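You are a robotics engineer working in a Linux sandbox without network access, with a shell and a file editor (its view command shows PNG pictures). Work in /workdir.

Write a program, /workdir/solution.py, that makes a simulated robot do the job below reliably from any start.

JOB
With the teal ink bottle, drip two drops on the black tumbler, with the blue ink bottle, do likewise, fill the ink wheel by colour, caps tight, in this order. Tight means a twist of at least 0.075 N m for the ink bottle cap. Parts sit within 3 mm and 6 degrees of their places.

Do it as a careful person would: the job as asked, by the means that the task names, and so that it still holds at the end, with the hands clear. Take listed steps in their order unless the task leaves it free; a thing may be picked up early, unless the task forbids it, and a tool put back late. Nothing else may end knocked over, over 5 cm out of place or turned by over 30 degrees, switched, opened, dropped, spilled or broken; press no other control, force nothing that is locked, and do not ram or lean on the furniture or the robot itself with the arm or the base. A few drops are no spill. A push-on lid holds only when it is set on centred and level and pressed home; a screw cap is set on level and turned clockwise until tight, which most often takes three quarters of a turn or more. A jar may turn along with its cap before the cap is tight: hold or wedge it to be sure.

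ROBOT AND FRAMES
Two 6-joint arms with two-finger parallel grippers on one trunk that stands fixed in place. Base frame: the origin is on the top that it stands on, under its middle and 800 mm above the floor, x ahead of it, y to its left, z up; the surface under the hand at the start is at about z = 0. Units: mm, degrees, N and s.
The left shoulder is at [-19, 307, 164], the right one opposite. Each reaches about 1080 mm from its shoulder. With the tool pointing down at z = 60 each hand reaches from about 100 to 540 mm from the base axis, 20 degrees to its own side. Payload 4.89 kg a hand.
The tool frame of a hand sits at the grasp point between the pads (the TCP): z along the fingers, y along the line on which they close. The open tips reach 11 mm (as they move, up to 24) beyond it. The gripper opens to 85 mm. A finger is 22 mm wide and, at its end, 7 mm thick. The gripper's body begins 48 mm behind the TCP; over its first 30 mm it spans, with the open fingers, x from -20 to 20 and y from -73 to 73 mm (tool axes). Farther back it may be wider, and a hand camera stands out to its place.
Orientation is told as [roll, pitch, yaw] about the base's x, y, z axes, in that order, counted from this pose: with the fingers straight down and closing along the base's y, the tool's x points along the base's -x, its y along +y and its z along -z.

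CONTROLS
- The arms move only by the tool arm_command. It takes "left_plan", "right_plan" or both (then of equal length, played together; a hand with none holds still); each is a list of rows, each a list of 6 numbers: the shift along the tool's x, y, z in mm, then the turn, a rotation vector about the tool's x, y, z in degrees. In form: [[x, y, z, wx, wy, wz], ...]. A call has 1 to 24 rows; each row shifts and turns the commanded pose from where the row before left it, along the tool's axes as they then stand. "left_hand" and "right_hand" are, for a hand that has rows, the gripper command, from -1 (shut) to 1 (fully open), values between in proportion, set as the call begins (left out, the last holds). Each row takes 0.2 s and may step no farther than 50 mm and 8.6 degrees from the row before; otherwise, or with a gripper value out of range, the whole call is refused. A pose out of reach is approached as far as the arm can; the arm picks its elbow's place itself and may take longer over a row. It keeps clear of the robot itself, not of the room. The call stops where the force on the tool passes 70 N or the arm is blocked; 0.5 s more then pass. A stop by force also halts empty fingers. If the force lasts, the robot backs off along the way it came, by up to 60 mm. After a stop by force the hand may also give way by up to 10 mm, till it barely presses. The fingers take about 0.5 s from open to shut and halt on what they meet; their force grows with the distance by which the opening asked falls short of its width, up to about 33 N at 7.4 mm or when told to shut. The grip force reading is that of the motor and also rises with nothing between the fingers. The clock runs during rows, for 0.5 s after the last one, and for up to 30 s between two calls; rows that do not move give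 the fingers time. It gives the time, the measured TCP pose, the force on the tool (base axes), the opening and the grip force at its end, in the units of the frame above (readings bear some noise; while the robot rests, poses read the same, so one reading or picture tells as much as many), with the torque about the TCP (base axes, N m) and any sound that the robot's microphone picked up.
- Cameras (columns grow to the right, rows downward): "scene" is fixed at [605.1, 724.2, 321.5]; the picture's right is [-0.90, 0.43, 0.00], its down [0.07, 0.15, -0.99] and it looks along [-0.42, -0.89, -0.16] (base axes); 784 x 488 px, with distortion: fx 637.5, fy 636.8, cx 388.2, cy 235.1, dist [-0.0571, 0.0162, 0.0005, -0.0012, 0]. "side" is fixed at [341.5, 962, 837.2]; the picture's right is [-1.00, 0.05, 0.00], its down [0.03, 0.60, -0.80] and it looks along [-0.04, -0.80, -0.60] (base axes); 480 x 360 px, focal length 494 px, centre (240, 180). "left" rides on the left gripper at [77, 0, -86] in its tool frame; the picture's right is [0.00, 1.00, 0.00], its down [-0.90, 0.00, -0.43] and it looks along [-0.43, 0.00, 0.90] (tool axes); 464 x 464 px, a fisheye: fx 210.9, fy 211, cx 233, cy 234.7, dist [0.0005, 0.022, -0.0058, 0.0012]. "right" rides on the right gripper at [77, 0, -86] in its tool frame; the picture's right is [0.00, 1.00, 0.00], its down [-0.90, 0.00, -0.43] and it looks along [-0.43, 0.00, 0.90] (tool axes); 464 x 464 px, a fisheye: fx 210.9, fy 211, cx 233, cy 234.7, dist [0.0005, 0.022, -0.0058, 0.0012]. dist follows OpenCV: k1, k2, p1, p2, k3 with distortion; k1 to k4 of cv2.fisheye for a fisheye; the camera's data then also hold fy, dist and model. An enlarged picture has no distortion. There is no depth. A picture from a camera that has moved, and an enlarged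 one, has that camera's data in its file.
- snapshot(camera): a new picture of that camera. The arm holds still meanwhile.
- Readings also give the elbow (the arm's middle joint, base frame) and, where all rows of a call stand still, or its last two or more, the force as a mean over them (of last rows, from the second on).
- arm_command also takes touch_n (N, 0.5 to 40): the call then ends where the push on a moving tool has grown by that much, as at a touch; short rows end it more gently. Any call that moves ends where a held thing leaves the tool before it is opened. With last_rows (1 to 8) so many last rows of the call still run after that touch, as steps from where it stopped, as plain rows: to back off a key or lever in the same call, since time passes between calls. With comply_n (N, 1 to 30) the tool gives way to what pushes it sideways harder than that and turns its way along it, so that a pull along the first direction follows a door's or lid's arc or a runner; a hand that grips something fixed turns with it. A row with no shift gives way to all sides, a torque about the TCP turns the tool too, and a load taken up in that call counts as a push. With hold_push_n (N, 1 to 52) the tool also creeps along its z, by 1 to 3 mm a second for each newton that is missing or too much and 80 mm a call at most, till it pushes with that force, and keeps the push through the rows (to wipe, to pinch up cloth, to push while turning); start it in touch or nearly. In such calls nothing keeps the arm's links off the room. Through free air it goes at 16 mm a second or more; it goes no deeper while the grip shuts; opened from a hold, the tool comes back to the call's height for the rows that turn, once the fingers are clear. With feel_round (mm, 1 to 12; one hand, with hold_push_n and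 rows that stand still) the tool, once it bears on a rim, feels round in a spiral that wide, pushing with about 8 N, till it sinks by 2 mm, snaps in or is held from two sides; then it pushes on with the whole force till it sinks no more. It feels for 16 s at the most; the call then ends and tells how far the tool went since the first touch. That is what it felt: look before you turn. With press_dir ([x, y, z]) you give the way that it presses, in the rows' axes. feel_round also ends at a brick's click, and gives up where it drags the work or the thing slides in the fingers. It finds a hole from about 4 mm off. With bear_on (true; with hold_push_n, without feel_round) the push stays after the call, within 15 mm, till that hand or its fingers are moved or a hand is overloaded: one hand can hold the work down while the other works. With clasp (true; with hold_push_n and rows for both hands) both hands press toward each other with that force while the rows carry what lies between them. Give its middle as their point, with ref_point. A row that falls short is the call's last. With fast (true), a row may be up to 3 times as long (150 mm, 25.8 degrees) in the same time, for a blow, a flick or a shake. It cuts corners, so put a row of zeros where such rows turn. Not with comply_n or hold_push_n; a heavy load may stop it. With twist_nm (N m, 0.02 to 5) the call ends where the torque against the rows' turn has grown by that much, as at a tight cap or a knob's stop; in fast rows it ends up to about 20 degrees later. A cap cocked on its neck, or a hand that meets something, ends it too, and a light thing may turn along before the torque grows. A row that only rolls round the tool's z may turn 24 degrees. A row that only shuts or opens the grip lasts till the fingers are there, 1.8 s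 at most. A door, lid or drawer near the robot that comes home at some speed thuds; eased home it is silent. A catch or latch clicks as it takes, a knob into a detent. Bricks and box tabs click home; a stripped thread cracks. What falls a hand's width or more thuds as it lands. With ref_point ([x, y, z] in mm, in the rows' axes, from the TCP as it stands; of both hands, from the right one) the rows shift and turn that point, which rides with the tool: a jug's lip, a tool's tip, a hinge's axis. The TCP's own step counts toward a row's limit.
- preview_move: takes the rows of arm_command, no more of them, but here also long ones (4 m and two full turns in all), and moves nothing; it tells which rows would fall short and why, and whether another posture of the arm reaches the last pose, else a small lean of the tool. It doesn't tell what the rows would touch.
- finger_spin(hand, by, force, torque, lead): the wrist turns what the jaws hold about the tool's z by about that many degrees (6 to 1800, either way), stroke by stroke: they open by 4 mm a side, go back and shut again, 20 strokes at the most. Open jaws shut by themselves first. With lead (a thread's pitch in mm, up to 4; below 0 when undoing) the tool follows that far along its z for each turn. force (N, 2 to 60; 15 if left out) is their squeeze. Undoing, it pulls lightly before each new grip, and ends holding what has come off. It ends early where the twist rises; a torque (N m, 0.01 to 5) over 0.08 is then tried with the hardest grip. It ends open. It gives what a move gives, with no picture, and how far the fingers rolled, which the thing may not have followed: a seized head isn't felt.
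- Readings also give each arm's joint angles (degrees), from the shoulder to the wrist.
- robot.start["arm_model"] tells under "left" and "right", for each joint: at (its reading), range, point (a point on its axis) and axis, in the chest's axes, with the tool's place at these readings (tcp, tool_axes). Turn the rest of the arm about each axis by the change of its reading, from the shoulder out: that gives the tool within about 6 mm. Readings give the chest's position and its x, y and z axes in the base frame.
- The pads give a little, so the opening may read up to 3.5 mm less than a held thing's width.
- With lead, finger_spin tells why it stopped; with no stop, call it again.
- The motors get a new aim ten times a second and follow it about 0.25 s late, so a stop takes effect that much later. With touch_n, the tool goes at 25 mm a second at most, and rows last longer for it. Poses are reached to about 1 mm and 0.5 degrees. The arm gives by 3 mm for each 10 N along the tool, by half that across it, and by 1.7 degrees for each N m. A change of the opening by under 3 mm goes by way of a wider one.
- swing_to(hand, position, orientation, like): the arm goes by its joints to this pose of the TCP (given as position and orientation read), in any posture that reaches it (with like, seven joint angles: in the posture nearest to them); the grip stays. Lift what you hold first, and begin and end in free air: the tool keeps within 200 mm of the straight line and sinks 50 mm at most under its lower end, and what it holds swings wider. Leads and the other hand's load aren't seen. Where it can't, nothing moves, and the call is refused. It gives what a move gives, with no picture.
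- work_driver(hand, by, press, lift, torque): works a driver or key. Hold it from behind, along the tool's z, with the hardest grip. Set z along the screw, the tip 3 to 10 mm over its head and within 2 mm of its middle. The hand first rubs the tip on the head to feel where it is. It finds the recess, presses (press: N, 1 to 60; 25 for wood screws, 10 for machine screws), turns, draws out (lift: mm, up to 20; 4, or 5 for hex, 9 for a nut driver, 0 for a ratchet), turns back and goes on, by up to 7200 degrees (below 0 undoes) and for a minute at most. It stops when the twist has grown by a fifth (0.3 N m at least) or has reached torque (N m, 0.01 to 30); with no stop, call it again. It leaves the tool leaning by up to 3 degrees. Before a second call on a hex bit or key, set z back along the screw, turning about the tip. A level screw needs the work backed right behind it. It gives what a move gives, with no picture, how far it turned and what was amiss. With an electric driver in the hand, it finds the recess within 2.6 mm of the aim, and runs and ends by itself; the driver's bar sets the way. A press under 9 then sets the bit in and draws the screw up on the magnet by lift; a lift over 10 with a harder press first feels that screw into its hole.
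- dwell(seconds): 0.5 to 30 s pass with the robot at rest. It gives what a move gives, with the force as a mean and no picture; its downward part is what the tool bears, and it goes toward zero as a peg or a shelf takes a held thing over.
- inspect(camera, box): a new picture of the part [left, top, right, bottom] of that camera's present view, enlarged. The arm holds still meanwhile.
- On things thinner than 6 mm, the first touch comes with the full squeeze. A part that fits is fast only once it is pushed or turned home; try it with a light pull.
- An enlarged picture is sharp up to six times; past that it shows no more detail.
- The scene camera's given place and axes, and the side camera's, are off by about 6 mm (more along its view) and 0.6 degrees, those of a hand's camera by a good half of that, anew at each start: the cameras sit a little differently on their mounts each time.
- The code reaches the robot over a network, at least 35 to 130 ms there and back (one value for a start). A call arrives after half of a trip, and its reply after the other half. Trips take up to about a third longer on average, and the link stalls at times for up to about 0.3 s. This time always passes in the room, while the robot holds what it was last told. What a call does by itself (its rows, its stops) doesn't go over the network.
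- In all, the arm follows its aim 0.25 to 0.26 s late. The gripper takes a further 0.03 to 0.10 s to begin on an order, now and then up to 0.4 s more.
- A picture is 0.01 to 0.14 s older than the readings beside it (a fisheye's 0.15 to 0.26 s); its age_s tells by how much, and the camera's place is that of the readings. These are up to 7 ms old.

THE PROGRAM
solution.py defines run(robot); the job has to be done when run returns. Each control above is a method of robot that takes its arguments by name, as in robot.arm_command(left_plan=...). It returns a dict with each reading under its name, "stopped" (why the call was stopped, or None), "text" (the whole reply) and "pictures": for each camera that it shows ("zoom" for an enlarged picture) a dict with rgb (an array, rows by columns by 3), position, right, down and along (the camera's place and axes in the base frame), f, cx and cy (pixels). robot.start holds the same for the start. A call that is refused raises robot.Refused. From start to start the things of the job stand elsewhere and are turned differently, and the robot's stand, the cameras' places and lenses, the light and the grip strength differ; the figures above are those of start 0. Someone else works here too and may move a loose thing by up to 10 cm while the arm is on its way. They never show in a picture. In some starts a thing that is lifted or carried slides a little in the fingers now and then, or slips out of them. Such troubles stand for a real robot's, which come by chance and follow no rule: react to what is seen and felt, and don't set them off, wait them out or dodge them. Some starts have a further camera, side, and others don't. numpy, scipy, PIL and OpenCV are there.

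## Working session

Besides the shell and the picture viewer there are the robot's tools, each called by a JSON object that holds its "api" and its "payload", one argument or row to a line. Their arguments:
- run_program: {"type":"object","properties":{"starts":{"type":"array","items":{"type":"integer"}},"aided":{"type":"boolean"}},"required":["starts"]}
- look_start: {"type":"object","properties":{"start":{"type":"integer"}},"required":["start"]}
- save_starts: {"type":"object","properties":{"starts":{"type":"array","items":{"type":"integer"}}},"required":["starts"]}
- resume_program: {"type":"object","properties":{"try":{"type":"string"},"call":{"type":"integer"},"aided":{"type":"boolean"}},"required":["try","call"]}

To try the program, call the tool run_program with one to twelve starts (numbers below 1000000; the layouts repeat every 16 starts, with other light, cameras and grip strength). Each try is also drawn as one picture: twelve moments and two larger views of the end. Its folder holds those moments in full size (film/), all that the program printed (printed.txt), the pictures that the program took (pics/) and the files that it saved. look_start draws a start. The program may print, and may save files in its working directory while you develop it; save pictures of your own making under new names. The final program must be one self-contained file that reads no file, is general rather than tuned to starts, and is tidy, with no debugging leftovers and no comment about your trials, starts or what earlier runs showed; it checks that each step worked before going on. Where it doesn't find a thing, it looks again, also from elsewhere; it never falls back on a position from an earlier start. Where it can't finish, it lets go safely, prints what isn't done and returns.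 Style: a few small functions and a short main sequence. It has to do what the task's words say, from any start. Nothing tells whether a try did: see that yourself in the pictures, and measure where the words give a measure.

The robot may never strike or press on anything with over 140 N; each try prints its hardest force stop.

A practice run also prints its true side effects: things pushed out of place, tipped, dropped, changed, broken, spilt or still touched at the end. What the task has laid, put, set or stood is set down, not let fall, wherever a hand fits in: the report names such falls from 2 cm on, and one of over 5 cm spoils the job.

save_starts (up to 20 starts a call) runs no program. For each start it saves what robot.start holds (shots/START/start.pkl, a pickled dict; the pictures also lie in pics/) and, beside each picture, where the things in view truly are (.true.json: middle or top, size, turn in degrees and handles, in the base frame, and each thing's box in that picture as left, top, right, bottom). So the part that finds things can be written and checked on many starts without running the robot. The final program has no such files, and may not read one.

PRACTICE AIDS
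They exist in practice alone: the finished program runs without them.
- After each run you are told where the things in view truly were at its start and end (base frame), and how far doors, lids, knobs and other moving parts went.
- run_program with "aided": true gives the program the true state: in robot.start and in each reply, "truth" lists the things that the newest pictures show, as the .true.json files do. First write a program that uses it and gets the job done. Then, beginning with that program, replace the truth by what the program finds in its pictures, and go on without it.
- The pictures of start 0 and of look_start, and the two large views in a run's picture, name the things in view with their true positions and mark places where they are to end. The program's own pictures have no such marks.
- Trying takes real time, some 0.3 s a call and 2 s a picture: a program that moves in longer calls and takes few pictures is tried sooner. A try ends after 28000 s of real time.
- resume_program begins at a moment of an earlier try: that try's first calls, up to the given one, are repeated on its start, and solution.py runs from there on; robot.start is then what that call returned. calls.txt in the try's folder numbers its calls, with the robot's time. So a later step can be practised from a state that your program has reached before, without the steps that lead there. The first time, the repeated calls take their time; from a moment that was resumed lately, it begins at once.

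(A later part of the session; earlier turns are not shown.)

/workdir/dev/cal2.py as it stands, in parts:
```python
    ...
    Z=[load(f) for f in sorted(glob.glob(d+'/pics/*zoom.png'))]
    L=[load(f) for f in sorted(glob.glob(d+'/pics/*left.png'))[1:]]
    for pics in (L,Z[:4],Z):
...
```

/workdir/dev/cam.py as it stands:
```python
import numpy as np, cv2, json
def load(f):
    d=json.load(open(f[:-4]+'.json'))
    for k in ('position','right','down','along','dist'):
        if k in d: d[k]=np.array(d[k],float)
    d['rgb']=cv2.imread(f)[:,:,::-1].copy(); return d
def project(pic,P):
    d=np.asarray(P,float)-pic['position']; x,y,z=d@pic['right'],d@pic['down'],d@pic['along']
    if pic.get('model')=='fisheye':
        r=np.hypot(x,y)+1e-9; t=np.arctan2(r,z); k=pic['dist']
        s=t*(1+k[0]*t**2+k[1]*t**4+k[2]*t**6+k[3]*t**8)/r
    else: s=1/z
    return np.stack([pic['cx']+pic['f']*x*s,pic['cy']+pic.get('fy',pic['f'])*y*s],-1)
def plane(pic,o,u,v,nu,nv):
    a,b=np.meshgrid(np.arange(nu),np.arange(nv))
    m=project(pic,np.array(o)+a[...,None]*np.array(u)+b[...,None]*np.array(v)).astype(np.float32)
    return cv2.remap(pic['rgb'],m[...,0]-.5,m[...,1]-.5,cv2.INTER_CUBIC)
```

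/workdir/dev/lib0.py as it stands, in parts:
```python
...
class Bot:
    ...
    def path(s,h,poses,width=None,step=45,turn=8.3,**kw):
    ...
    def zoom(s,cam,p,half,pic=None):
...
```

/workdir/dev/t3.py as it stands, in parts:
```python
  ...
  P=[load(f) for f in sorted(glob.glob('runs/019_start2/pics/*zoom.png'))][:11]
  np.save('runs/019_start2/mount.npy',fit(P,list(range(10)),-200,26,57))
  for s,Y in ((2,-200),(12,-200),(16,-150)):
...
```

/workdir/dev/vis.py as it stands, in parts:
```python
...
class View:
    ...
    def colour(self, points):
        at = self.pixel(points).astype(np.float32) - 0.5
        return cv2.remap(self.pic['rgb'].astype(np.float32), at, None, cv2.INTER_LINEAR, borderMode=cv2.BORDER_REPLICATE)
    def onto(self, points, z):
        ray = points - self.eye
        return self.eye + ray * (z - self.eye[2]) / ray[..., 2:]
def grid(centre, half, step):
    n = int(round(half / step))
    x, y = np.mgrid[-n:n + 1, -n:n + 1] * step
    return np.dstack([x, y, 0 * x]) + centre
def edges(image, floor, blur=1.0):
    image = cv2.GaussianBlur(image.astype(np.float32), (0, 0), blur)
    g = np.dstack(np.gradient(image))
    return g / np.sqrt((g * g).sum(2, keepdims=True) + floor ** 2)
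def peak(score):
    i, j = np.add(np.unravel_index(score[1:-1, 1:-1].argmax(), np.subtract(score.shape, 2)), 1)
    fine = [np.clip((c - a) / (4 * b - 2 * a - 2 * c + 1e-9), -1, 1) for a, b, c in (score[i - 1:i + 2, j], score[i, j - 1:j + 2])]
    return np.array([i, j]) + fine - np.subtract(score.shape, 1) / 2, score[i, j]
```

View /workdir/view/a.png

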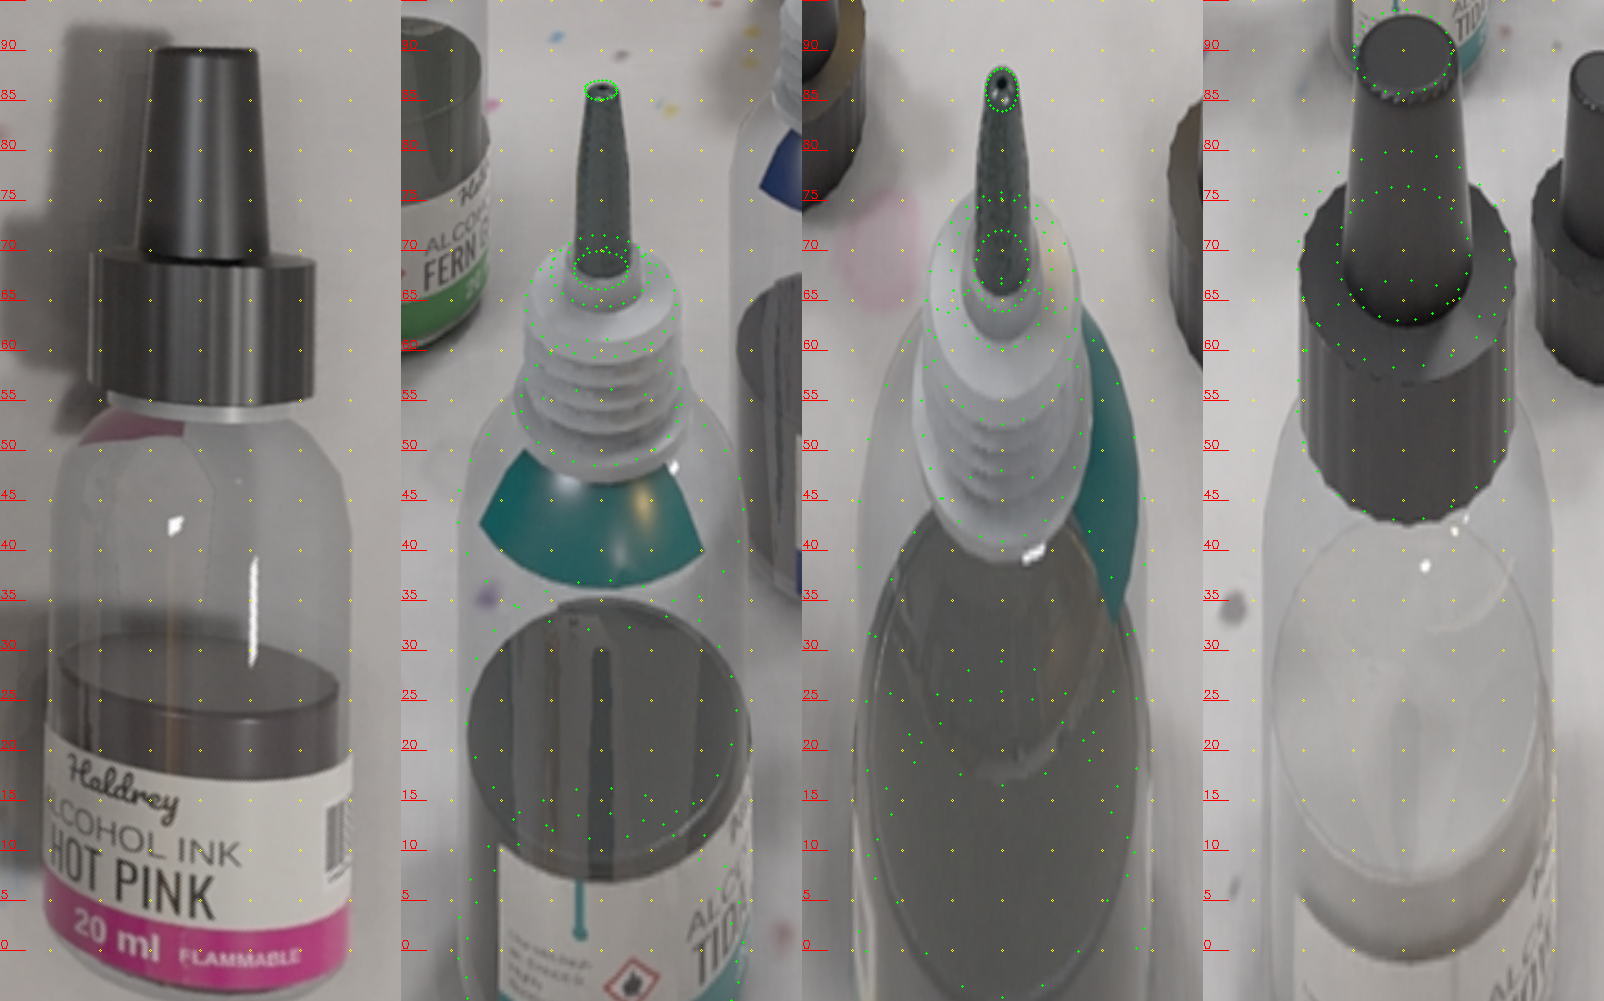

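```bash
cd /workdir; cat > dev/t5.py <<'EOF'
import sys,glob,numpy as np,cv2,json,time
sys.path.insert(0,'dev')
from cam import load
from vis import *
from scipy import ndimage
def balance(p):
    rgb=p['rgb'].astype(np.float32); g=rgb.min(2); 
    lit=rgb[g>0.6*np.percentile(g,95)]
    return dict(p,rgb=rgb/np.median(lit,0))
out=[]
for d in sorted(glob.glob('runs/018_*')):
    m=np.load(d+'/mount.npy')
    V=[View(balance(load(f)),m) for f in sorted(glob.glob(d+'/pics/*left.png'))[1:]]
    row=[]
    for z in (12,63,96):
        G=grid([340,-150,z],450,2)[85:-85]
        C=np.array([v.colour(G) for v in V])
        H=np.sort(C.min(3),0)[-2:].mean(0)
        Hs=cv2.GaussianBlur(H,(0,0),1.5)
        k=cv2.getStructuringElement(cv2.MORPH_ELLIPSE,(21,21))
        cl=cv2.morphologyEx(Hs,cv2.MORPH_CLOSE,k); B=(cl-Hs)/(cl+.1)
        im=np.dstack([np.clip(H*200,0,255)]*3).astype(np.uint8)
        for i,j in np.argwhere((B==ndimage.maximum_filter(B,11))&(B>.22)):
            cv2.putText(im,'%d'%(B[i,j]*100),(j+5,i),0,.35,(0,0,255))
        row.append(im)
    out.append(np.hstack(row))
cv2.imwrite('view/a.png',cv2.resize(np.vstack(out),None,fx=1.4,fy=1.4))
EOF
python3 dev/t5.py
```

```text
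(no output)
```

View /workdir/view/a.png

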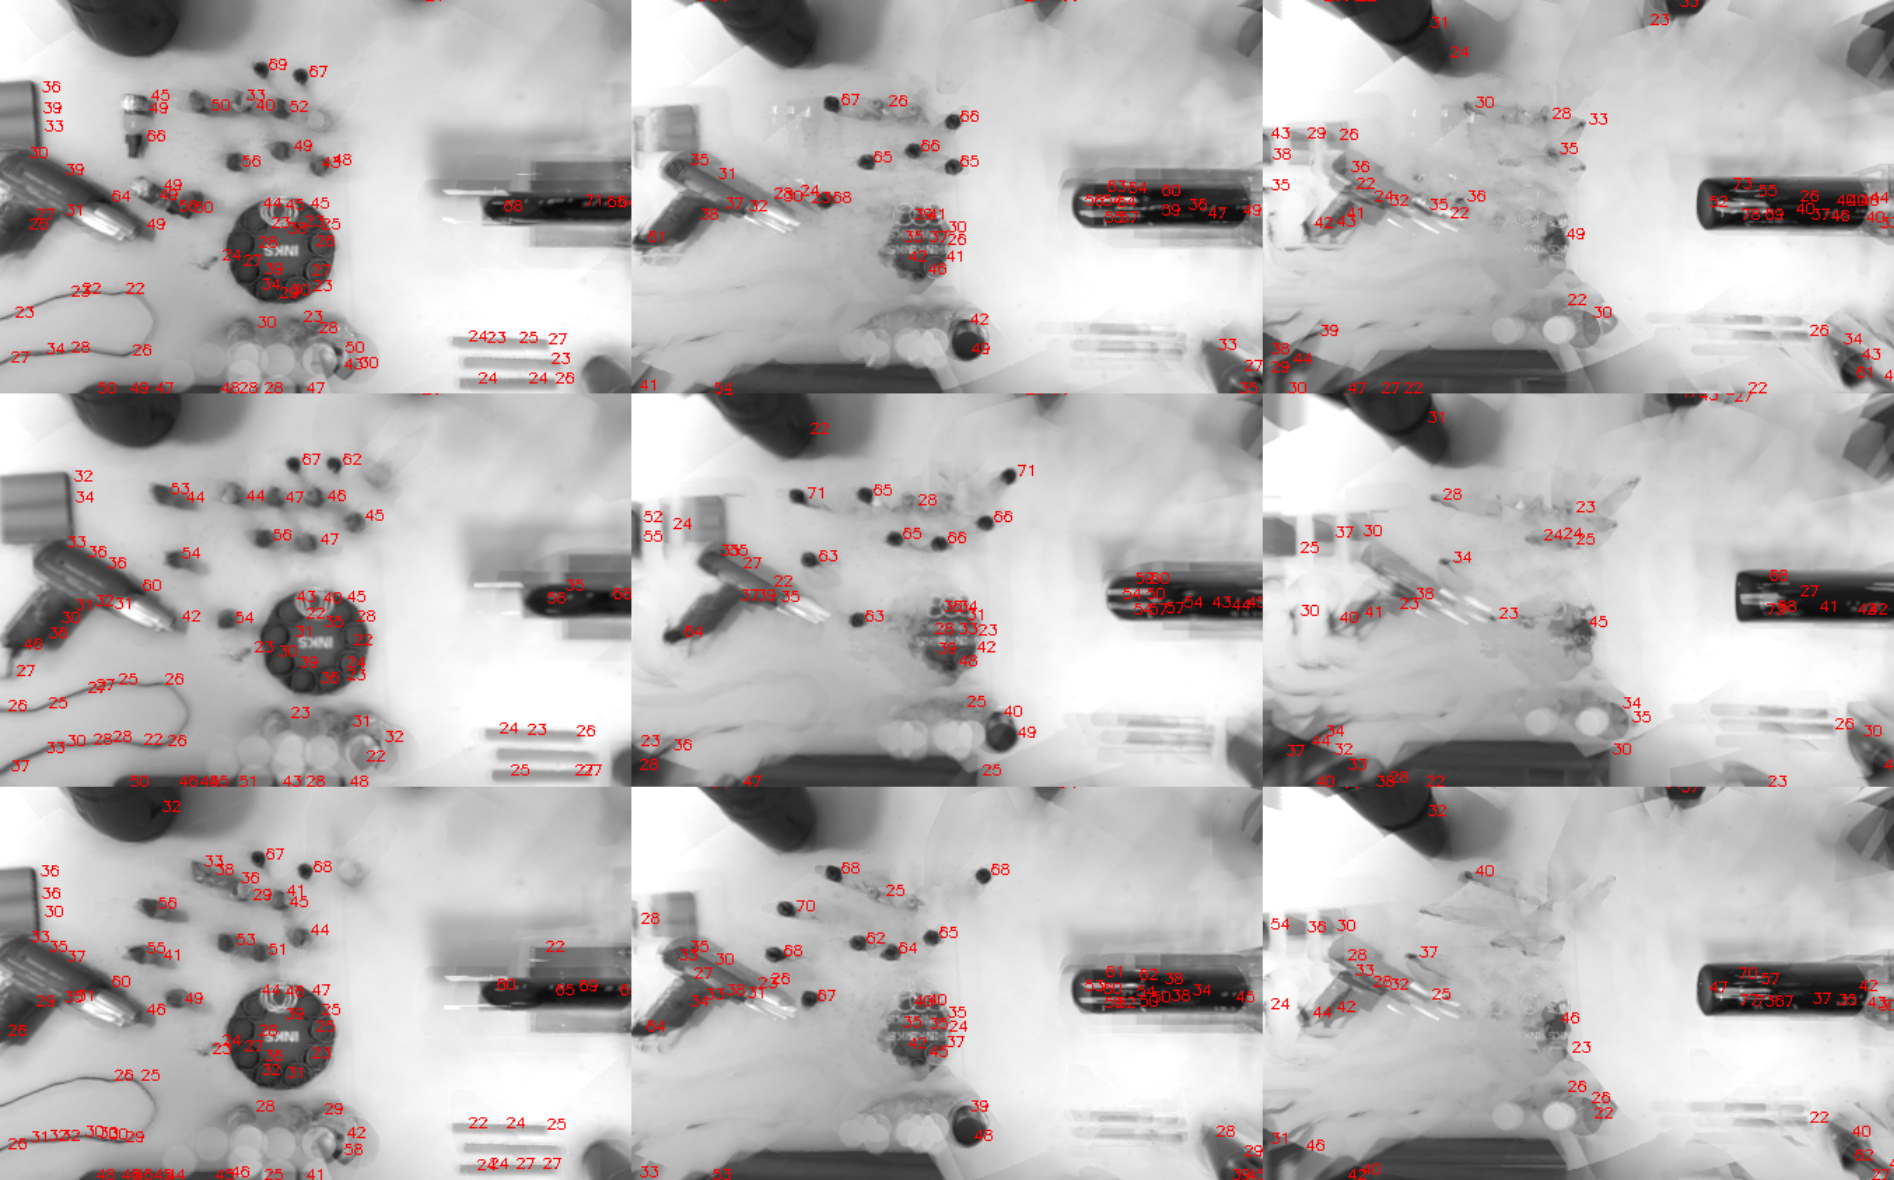

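```bash
cd /workdir; cat >> dev/vis.py <<'EOF'
UP=np.array([0,0,1.])
def cap_at(z): return [(z, 10.6, z + 13.5, 10.6, 60), (z + 13.5, 6.4, z + 34, 4.9, 60)]
BODY=[(0, 14.2, 45, 14.2, 235),(45,14.2,54,9,235),(2, 13.5, 26, 13.5, 170)]
SHAPES={'cap':cap_at(0),'capped':BODY+cap_at(56),'open':BODY+[(54,8.5,65,7.3,250),(68,2.8,78,2.6,60),(78,2.6,86,1.6,60)]}
def balance(p):
    rgb=p['rgb'].astype(np.float32); g=rgb.min(2); 
    lit=rgb[g>0.6*np.percentile(g,95)]
    return dict(p,rgb=rgb/np.median(lit,0))
def circle(axis,n=32):
    u=np.cross(axis,[.6,.7,.39]); u/=np.linalg.norm(u); t=np.arange(n)[:,None]*2*np.pi/n
    return np.cos(t)*u+np.sin(t)*np.cross(axis,u)
def likeness(view,shape,foot,axis,reach,step,show=False):
    parts=SHAPES[shape]; rim=circle(axis)
    z=(foot+axis*(parts[-1][2]-15))[2]
    hulls=[view.onto(foot+np.r_[a*axis+ra*rim,b*axis+rb*rim],z) for a,ra,b,rb,_ in parts]
    low,high=np.min(hulls,(0,1)),np.max(hulls,(0,1))
    middle,n=(low+high)/2,int((high-low).max()/2/step)+5
    drawn=np.full((2*n+1,2*n+1),255,np.uint8)
    for h,part in zip(hulls,parts):
        cv2.fillConvexPoly(drawn,cv2.convexHull(np.int32(((h-middle)[:,1::-1]/step+n)*16+.5)),part[4],cv2.LINE_AA,4)
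    model=edges(np.log(drawn.astype(np.float32)),.25)
    im=view.colour(grid(middle,(n+round(reach/step))*step,step))
    seen=edges(np.log(im.mean(2)+im.min(2)+.1),.05)
    s=cv2.matchTemplate(seen,model,cv2.TM_CCORR)/np.linalg.norm(model,axis=2).sum()
    return (s,im,drawn) if show else s
EOF
sed -i "s/self.pic\['rgb'\].astype(np.float32)/np.asarray(self.pic['rgb'],np.float32)/" dev/vis.py
cat > dev/t6.py <<'EOF'
import sys,glob,numpy as np,cv2,json,time
sys.path.insert(0,'dev')
from cam import load
from vis import *
from scipy import ndimage
out=[]
for d in sorted(glob.glob('runs/018_*')):
    m=np.load(d+'/mount.npy')
    V=[View(balance(load(f)),m) for f in sorted(glob.glob(d+'/pics/*left.png'))[1:]]
    row=[];t=time.time()
    for shape in SHAPES:
        def tile(x,y):
            near=sorted(V,key=lambda v:np.hypot(*(v.eye[:2]-[x,y])))[:4]
            return np.mean([likeness(v,shape,np.array([x,y,0.]),UP,30,1.25)[:-1,:-1] for v in near],0)
        B=np.block([[tile(x,y) for y in range(-510,151,60)] for x in range(90,571,60)])
        im=np.dstack([np.clip(B*300+60,0,255)]*3).astype(np.uint8)
        for i,j in np.argwhere((B==ndimage.maximum_filter(B,25))&(B>.22)):
            cv2.putText(im,'%d'%(B[i,j]*100),(j+5,i),0,.4,(0,255,255))
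        row.append(im)
    print(time.time()-t)
    out.append(np.hstack(row))
cv2.imwrite('view/a.png',np.vstack(out))
EOF
python3 dev/t6.py
```

```text
3.6502602100372314
3.6883835792541504
3.589679718017578
```

View /workdir/view/a.png

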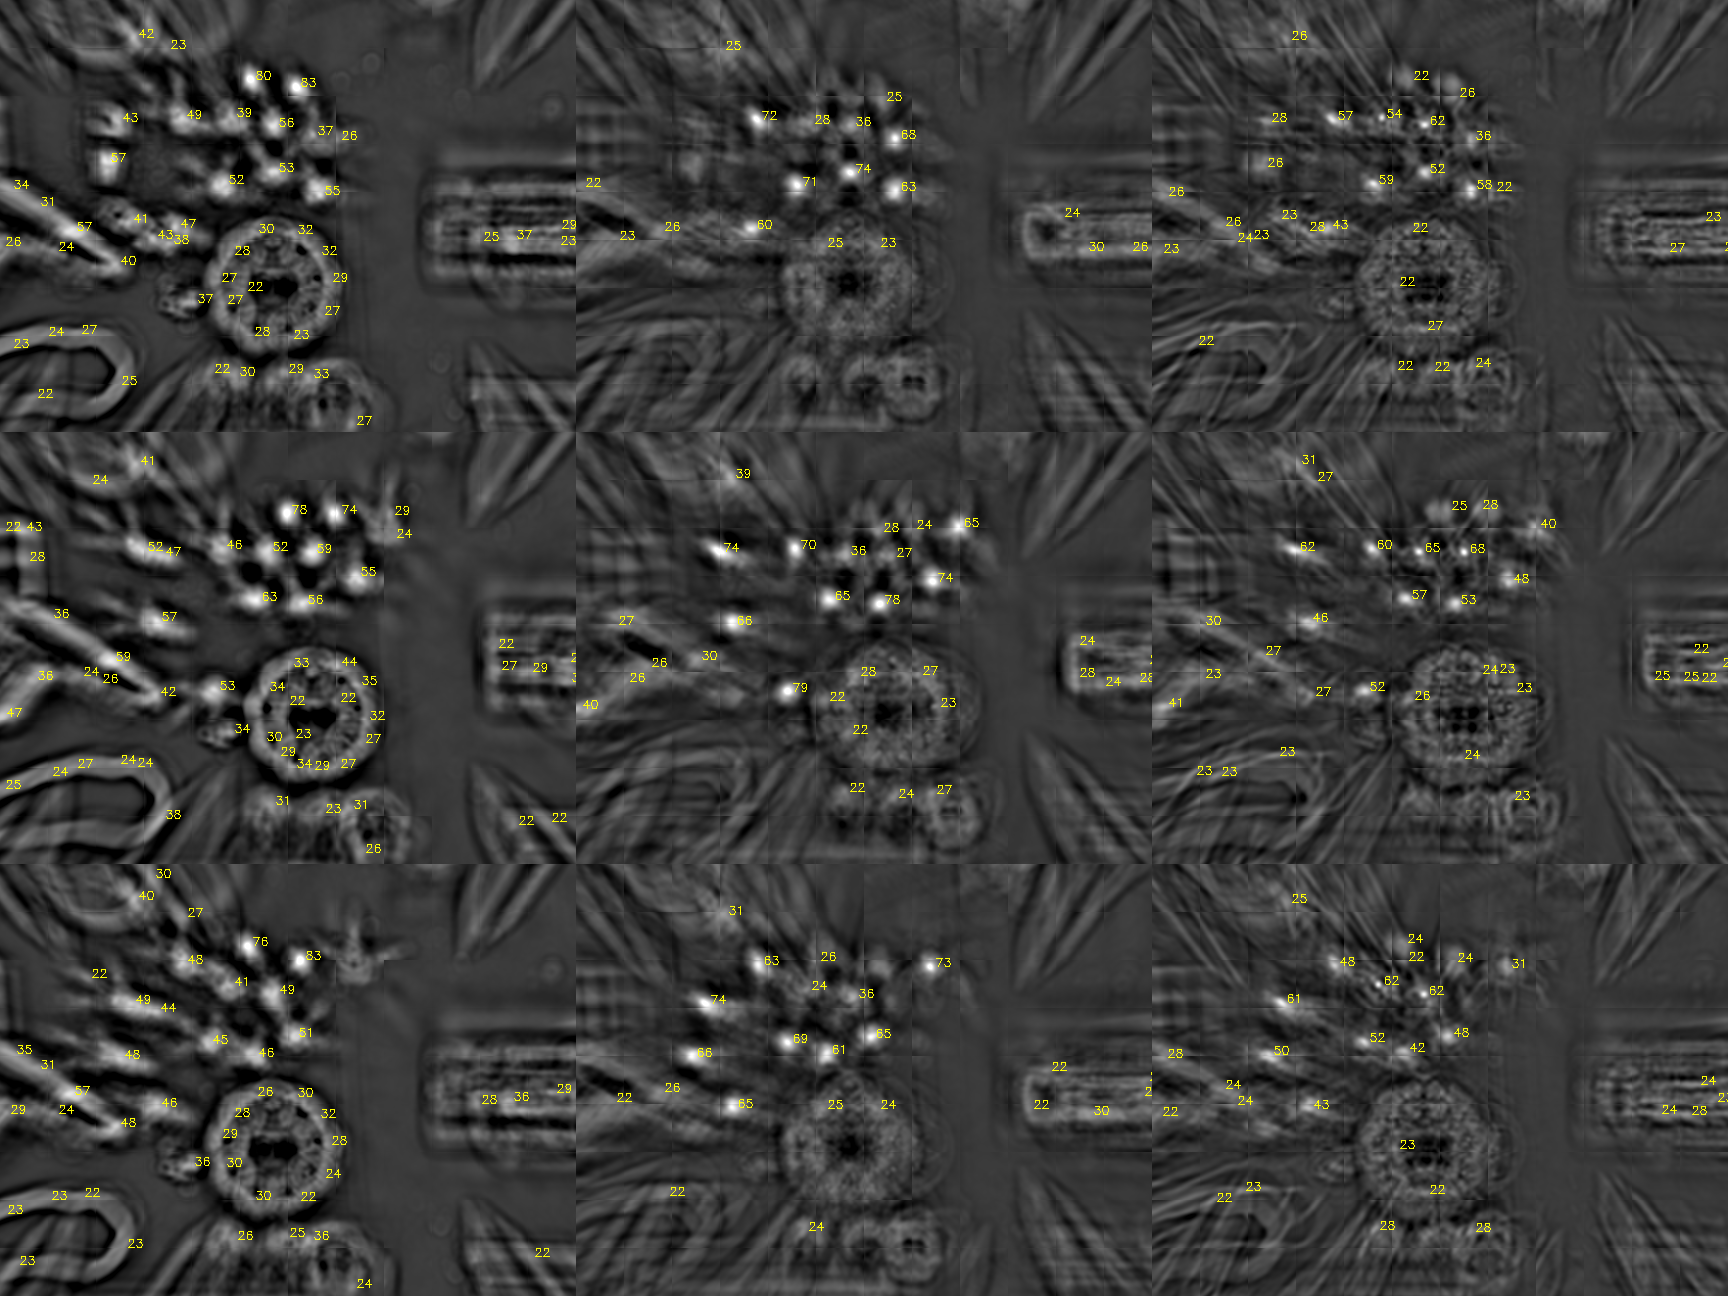

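```bash
cd /workdir; cat > dev/t7.py <<'EOF'
import sys,glob,numpy as np,cv2,json,time,re
sys.path.insert(0,'dev')
from cam import load
from vis import *
np.set_printoptions(suppress=True,linewidth=200,precision=2)
for d in sorted(glob.glob('runs/018_*')):
    m=np.load(d+'/mount.npy'); print(d,m[6:8])
    V=[View(balance(load(f)),m) for f in sorted(glob.glob(d+'/pics/*zoom.png'))[4:]]
    T=re.findall(r'^(.*ink bottle.*?) (\[.*?\])',open(d+'/printed.txt').read(),re.M)
    for v,(n,c) in zip(V,T):
        c=np.array(eval(c)); c[2]=0; o=[]
        for shape in SHAPES:
            s,q=peak(likeness(v,shape,c,UP,10,.4)); o.append('%s %.2f %5.1f %5.1f'%(shape,q,*(s*.4)))
        t=time.time()
        for shape,r,l in (('cap',10.6,17),('capped',14.2,45),('open',14.2,43)):
            best=[]
            for a in np.radians(np.arange(0,360,10)):
                ax=np.array([np.cos(a),np.sin(a),0]); s,q=peak(likeness(v,shape,c-l*ax+r*UP,ax,40,1.)); best.append((q,np.degrees(a),*s))
            o.append('L%s %.2f %3d %3d %3d'%(shape,*max(best)))
        print(n[:10].ljust(10),' | '.join(o),'%.1f'%(time.time()-t))
EOF
python3 dev/t7.py
```

```text
runs/018_start12 [ 416.97 -199.38]
pink ink b cap 0.17  10.0  -1.8 | capped 0.12  -9.9   8.0 | open 0.15  -2.2   7.4 | Lcap 0.74   0  30  -3 | Lcapped 0.61 350   3   3 | Lopen 0.54 350   3   8 0.5
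yellow ink cap 0.40   0.4   8.6 | capped 0.52  -0.0   0.1 | open 0.35   4.6   6.3 | Lcap 0.76  50 -16 -10 | Lcapped 0.58  59   6 -34 | Lopen 0.51  59   7 -30 0.5
purple ink cap 0.42  -7.1  -1.9 | capped 0.63   0.5   0.3 | open 0.41   2.9   3.6 | Lcap 0.64  40 -16 -11 | Lcapped 0.44 200  18   3 | Lopen 0.45  50  12  18 0.5
green ink  cap 0.44  -3.4  -6.0 | capped 0.61   7.9   6.3 | open 0.39   2.8   3.2 | Lcap 0.65  10 -11 -15 | Lcapped 0.47 230  -7  -1 | Lopen 0.47  59   8  17 0.5
blue ink b cap 0.34   4.6   5.2 | capped 0.37   8.9   9.6 | open 0.65   0.4   1.2 | Lcap 0.62 180  -3   1 | Lcapped 0.50 140 -26  21 | Lopen 0.49 220   2   0 0.5
ink bottle cap 0.78   0.9   0.3 | capped 0.23   8.7   7.2 | open 0.18   2.5  -2.2 | Lcap 0.65  29   7   4 | Lcapped 0.47  70   6  39 | Lopen 0.49 320  32 -12 0.5
teal ink b cap 0.37   3.1   1.4 | capped 0.38   9.2   9.1 | open 0.76   0.5   0.6 | Lcap 0.67 180  -4   1 | Lcapped 0.61 210 -33 -16 | Lopen 0.50 200 -19  -8 0.5
orange ink cap 0.37   0.7   6.6 | capped 0.68   0.7   0.1 | open 0.36   4.8  -0.1 | Lcap 0.73  50 -16 -11 | Lcapped 0.57  40 -36 -28 | Lopen 0.55 210 -34 -26 0.5
ink bottle cap 0.82   0.4   0.8 | capped 0.18   5.7   8.5 | open 0.16   0.3  -1.4 | Lcap 0.64  29   6   5 | Lcapped 0.56 260  -2 -29 | Lopen 0.54 320  30 -16 0.5
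red ink bo cap 0.35  -0.0  -3.2 | capped 0.51   0.3   0.6 | open 0.37   4.6   0.3 | Lcap 0.65  59 -17 -10 | Lcapped 0.45  80 -18 -33 | Lopen 0.50 310  26 -17 0.5
white ink  cap 0.21  -8.4 -10.0 | capped 0.64   0.9   0.2 | open 0.26   5.3  -0.1 | Lcap 0.61 230 -19 -20 | Lcapped 0.51 200 -39 -20 | Lopen 0.47 330  12 -35 0.6
runs/018_start16 [ 414.76 -150.08]
pink ink b cap 0.47  -8.8  -3.4 | capped 0.55  -1.2  -0.3 | open 0.42   0.5   3.0 | Lcap 0.74  29 -13 -14 | Lcapped 0.52  29 -36 -27 | Lopen 0.46 260  -7 -36 0.5
yellow ink cap 0.42  -9.8 -10.0 | capped 0.59  -1.9  -0.3 | open 0.44   1.4   3.3 | Lcap 0.76  29 -13 -14 | Lcapped 0.57  29 -37 -27 | Lopen 0.47 210 -40 -31 0.5
purple ink cap 0.41  -8.4  -2.8 | capped 0.61  -0.8  -0.6 | open 0.41   1.1   2.8 | Lcap 0.64  20 -11 -14 | Lcapped 0.47  70   7  31 | Lopen 0.46  80   0  22 0.5
green ink  cap 0.43  -9.4  -3.0 | capped 0.62   5.7   7.1 | open 0.37   0.5   3.6 | Lcap 0.68  20 -12 -14 | Lcapped 0.57  29 -36 -25 | Lopen 0.51  40 -32  38 0.6
blue ink b cap 0.34   2.4   4.5 | capped 0.43   7.5   8.2 | open 0.64  -1.3   0.4 | Lcap 0.62  40 -40  32 | Lcapped 0.53 140 -30  16 | Lopen 0.52 220   0  -1 0.5
ink bottle cap 0.82  -0.9   0.1 | capped 0.22   9.6  10.0 | open 0.19  -1.1   2.4 | Lcap 0.66  40   6   7 | Lcapped 0.49 210  19  12 | Lopen 0.49 320  30 -15 0.5
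orange ink cap 0.37  -8.6  -2.7 | capped 0.63  -1.2  -0.0 | open 0.42   2.8   0.6 | Lcap 0.68  70 -19 -11 | Lcapped 0.52 270  -4 -33 | Lopen 0.50 210 -29 -17 0.5
teal ink b cap 0.34   1.0   0.4 | capped 0.39   7.9   7.7 | open 0.71  -0.9  -0.3 | Lcap 0.66 180  -5   0 | Lcapped 0.62 210 -24 -17 | Lopen 0.59 210 -23 -15 0.6
ink bottle cap 0.85  -1.1   0.0 | capped 0.24   9.7   9.8 | open 0.17  -1.1  -1.7 | Lcap 0.64  80   1   9 | Lcapped 0.52 260   1 -32 | Lopen 0.53 150  30 -13 0.6
red ink bo cap 0.37  -4.9  -0.8 | capped 0.52   7.7   9.0 | open 0.33   2.3   0.1 | Lcap 0.66  59 -21 -10 | Lcapped 0.49  70 -29 -34 | Lopen 0.55 130 -30  15 0.6
white ink  cap 0.16  -3.7 -10.0 | capped 0.64  -1.2  -0.3 | open 0.27   8.5   8.0 | Lcap 0.64 239 -27 -24 | Lcapped 0.48 220  -2  -2 | Lopen 0.40 320  36  -2 0.6
runs/018_start2 [ 415.55 -199.56]
pink ink b cap 0.47  -8.6  -3.6 | capped 0.57  -0.5  -0.7 | open 0.34   3.3   5.8 | Lcap 0.71  40 -15 -13 | Lcapped 0.50 239   0  11 | Lopen 0.47  50  12  17 0.6
orange ink cap 0.42  -0.2   7.3 | capped 0.54  -1.3   0.1 | open 0.40   3.3   6.6 | Lcap 0.73  50 -17 -11 | Lcapped 0.62  40 -36 -27 | Lopen 0.55  40 -36 -27 0.6
purple ink cap 0.38  -8.9  -2.6 | capped 0.64  -1.1   0.2 | open 0.40   0.9   3.6 | Lcap 0.69  40 -16 -11 | Lcapped 0.54 239   0  13 | Lopen 0.60  50  12  24 0.6
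green ink  cap 0.46  -4.5  -7.8 | capped 0.58   6.3   7.2 | open 0.44   1.0   3.7 | Lcap 0.64  10 -12 -15 | Lcapped 0.49  70 -27 -36 | Lopen 0.53  59   4  20 0.6
blue ink b cap 0.35  -0.7  -6.0 | capped 0.35   8.5  10.0 | open 0.63  -0.8   0.7 | Lcap 0.68  40 -39  33 | Lcapped 0.53 200 -23  36 | Lopen 0.52  70   3  22 0.6
ink bottle cap 0.77  -0.5   0.5 | capped 0.23   8.4   8.5 | open 0.19   3.9  10.0 | Lcap 0.65  40   8   8 | Lcapped 0.46  29  35  25 | Lopen 0.52 320  29 -12 0.6
yellow ink cap 0.32  -8.7 -10.0 | capped 0.52   4.3   7.7 | open 0.35   2.6   1.2 | Lcap 0.71  20 -13 -15 | Lcapped 0.52  10 -39 -18 | Lopen 0.51  40  20  17 0.6
teal ink b cap 0.38   3.6   4.3 | capped 0.39   8.2   9.8 | open 0.68  -0.4   0.5 | Lcap 0.63 180  -5   0 | Lcapped 0.62 210 -37 -18 | Lopen 0.53 200 -22 -11 0.6
red ink bo cap 0.36  -8.0  -2.3 | capped 0.47   9.1   9.7 | open 0.35   3.8   0.9 | Lcap 0.58 239  -9  -6 | Lcapped 0.50 310  13 -32 | Lopen 0.47 220 -27 -21 0.5
ink bottle cap 0.81  -0.7   0.3 | capped 0.20   7.6   8.5 | open 0.16  -0.7  -1.4 | Lcap 0.61 230  -4  -2 | Lcapped 0.48  80  -2 -17 | Lopen 0.50 140  29 -18 0.5
white ink  cap 0.17  -3.0 -10.0 | capped 0.62  -0.6  -0.1 | open 0.27   1.9   7.2 | Lcap 0.64 239 -25 -25 | Lcapped 0.48 220   0  -2 | Lopen 0.43 290 -14 -35 0.5
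```

```bash
cd /workdir; sed -i 's/seen=edges(np.log(im.mean(2)+im.min(2)+.1),.05)/seen=edges(OPT["f"](im),OPT["floor"],OPT["blur"])/; s/model=edges(np.log(drawn.astype(np.float32)),.25)/model=edges(np.log(drawn.astype(np.float32)),OPT["mf"],OPT["blur"])/' dev/vis.py; echo 'OPT=dict(f=lambda im:np.log(im.max(2)+.1),floor=.05,blur=1.,mf=.25)' >> dev/vis.py
cat > dev/t8.py <<'EOF'
import sys,glob,numpy as np,cv2,json,time,re,itertools
sys.path.insert(0,'dev')
from cam import load
from vis import *
np.set_printoptions(suppress=True,linewidth=200,precision=2)
D=[]
for d in sorted(glob.glob('runs/018_*')):
    m=np.load(d+'/mount.npy')
    V=[View(balance(load(f)),m) for f in sorted(glob.glob(d+'/pics/*zoom.png'))[4:]]
    T=re.findall(r'^(.*ink bottle.*?) (\[.*?\])',open(d+'/printed.txt').read(),re.M)
    for v,(n,c) in zip(V,T):
        c=np.array(eval(c))
        if c[2]==13: continue
        c[2]=0; c[0]+=m[6]-416; c[1]+=(m[7]+25)%50-25
        D.append((v,'cap' if 'cap' in n else 'open' if n[:4] in('teal','blue') else 'capped',c))
for (fn,f),floor,blur,mf in itertools.product((('logmax',lambda im:np.log(im.max(2)+.1)),('max',lambda im:im.max(2)*1.5),('mean',lambda im:im.mean(2)*1.5)),(.05,.2),(.7,1.2),(.25,.8)):
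    OPT.update(f=f,floor=floor,blur=blur,mf=mf); R={k:[] for k in SHAPES}
    for v,k,c in D:
        s=likeness(v,k,c,UP,12,.4); r=np.linalg.norm(grid([0,0,0],12,.4),axis=2)
        d,q=peak(np.where(r<2.5,s,0)); R[k].append((q,q-s[r>3].max(),*(d*.4)))
    print(fn,floor,blur,mf,' | '.join('%s q%.2f m%.2f %s'%(k,*np.min(R[k],0)[:2],np.r_[np.mean(R[k],0)[2:],np.std(R[k],0)[2:]]) for k in R))
ims=[]
for v,k,c in D[:8]:
    s,im,dr=likeness(v,k,c,UP,0,.2,True); e=cv2.Canny(dr,20,40)>0; im=np.clip(im*200,0,255).astype(np.uint8); im[e]=(0,255,0); ims.append(cv2.resize(im,(450,450)))
cv2.imwrite('view/a.png',np.vstack([np.hstack(ims[:4]),np.hstack(ims[4:])])[:,:,::-1])
EOF
python3 dev/t8.py
```

```text
logmax 0.05 0.7 0.25 cap q0.74 m0.26 [-0.1  -0.01  0.26  0.17] | capped q0.37 m-0.09 [-0.24 -0.25  0.43  0.32] | open q0.56 m0.09 [-0.25  0.09  0.37  0.22]
logmax 0.05 0.7 0.8 cap q0.79 m0.31 [-0.11 -0.02  0.27  0.17] | capped q0.42 m-0.07 [-0.25 -0.23  0.42  0.32] | open q0.60 m0.09 [-0.37  0.04  0.36  0.24]
logmax 0.05 1.2 0.25 cap q0.74 m0.24 [-0.06  0.03  0.27  0.18] | capped q0.41 m-0.11 [-0.29 -0.31  0.45  0.35] | open q0.63 m0.10 [-0.17  0.16  0.36  0.24]
logmax 0.05 1.2 0.8 cap q0.77 m0.27 [-0.08  0.01  0.27  0.18] | capped q0.45 m-0.10 [-0.28 -0.28  0.43  0.33] | open q0.66 m0.10 [-0.21  0.15  0.35  0.25]
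logmax 0.2 0.7 0.25 cap q0.48 m0.25 [-0.12 -0.04  0.27  0.16] | capped q0.27 m0.03 [-0.23 -0.22  0.4   0.32] | open q0.36 m0.10 [-0.29  0.13  0.32  0.25]
logmax 0.2 0.7 0.8 cap q0.53 m0.30 [-0.13 -0.05  0.27  0.16] | capped q0.31 m0.05 [-0.22 -0.2   0.39  0.32] | open q0.39 m0.11 [-0.35  0.08  0.33  0.24]
logmax 0.2 1.2 0.25 cap q0.41 m0.19 [-0.08 -0.    0.27  0.18] | capped q0.25 m0.01 [-0.24 -0.24  0.41  0.33] | open q0.35 m0.09 [-0.22  0.18  0.36  0.23]
logmax 0.2 1.2 0.8 cap q0.44 m0.22 [-0.09 -0.01  0.27  0.17] | capped q0.28 m0.02 [-0.24 -0.23  0.4   0.32] | open q0.38 m0.09 [-0.27  0.15  0.38  0.24]
max 0.05 0.7 0.25 cap q0.76 m0.25 [-0.11 -0.03  0.27  0.17] | capped q0.37 m-0.08 [-0.23 -0.24  0.43  0.32] | open q0.56 m0.07 [-0.23  0.09  0.37  0.23]
max 0.05 0.7 0.8 cap q0.80 m0.29 [-0.12 -0.03  0.27  0.17] | capped q0.42 m-0.04 [-0.25 -0.23  0.42  0.32] | open q0.60 m0.07 [-0.35  0.05  0.37  0.22]
max 0.05 1.2 0.25 cap q0.76 m0.23 [-0.06  0.02  0.26  0.18] | capped q0.41 m-0.08 [-0.22 -0.25  0.44  0.33] | open q0.62 m0.08 [-0.11  0.21  0.35  0.27]
max 0.05 1.2 0.8 cap q0.79 m0.26 [-0.07  0.02  0.26  0.18] | capped q0.44 m-0.05 [-0.24 -0.24  0.43  0.32] | open q0.65 m0.08 [-0.17  0.15  0.36  0.25]
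max 0.2 0.7 0.25 cap q0.48 m0.24 [-0.13 -0.06  0.27  0.15] | capped q0.27 m0.03 [-0.21 -0.19  0.4   0.31] | open q0.35 m0.09 [-0.28  0.13  0.32  0.26]
max 0.2 0.7 0.8 cap q0.52 m0.27 [-0.14 -0.06  0.27  0.15] | capped q0.31 m0.06 [-0.21 -0.18  0.38  0.31] | open q0.39 m0.08 [-0.34  0.08  0.33  0.24]
max 0.2 1.2 0.25 cap q0.41 m0.18 [-0.11 -0.01  0.27  0.17] | capped q0.26 m0.02 [-0.21 -0.2   0.4   0.32] | open q0.34 m0.07 [-0.15  0.22  0.33  0.28]
max 0.2 1.2 0.8 cap q0.44 m0.20 [-0.11 -0.02  0.27  0.16] | capped q0.28 m0.04 [-0.22 -0.19  0.4   0.32] | open q0.37 m0.06 [-0.24  0.18  0.38  0.23]
mean 0.05 0.7 0.25 cap q0.77 m0.26 [-0.12 -0.03  0.27  0.17] | capped q0.36 m-0.08 [-0.2  -0.21  0.43  0.33] | open q0.57 m0.08 [-0.23  0.11  0.37  0.23]
mean 0.05 0.7 0.8 cap q0.81 m0.30 [-0.12 -0.04  0.27  0.16] | capped q0.40 m-0.05 [-0.26 -0.23  0.41  0.31] | open q0.60 m0.08 [-0.35  0.06  0.36  0.22]
mean 0.05 1.2 0.25 cap q0.77 m0.24 [-0.07  0.02  0.26  0.18] | capped q0.39 m-0.08 [-0.2  -0.21  0.45  0.36] | open q0.63 m0.09 [-0.04  0.25  0.34  0.28]
mean 0.05 1.2 0.8 cap q0.80 m0.27 [-0.08  0.02  0.26  0.18] | capped q0.41 m-0.07 [-0.25 -0.23  0.41  0.34] | open q0.66 m0.09 [-0.18  0.16  0.35  0.25]
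mean 0.2 0.7 0.25 cap q0.48 m0.25 [-0.14 -0.06  0.27  0.15] | capped q0.26 m0.03 [-0.18 -0.16  0.4   0.32] | open q0.36 m0.10 [-0.25  0.16  0.36  0.23]
mean 0.2 0.7 0.8 cap q0.53 m0.28 [-0.14 -0.06  0.27  0.15] | capped q0.30 m0.05 [-0.2  -0.17  0.4   0.32] | open q0.39 m0.09 [-0.34  0.09  0.33  0.24]
mean 0.2 1.2 0.25 cap q0.42 m0.19 [-0.11 -0.01  0.27  0.16] | capped q0.25 m0.02 [-0.19 -0.17  0.41  0.33] | open q0.35 m0.07 [-0.19  0.19  0.36  0.23]
mean 0.2 1.2 0.8 cap q0.44 m0.21 [-0.12 -0.02  0.27  0.16] | capped q0.27 m0.04 [-0.21 -0.18  0.42  0.32] | open q0.38 m0.07 [-0.25  0.18  0.38  0.23]
```

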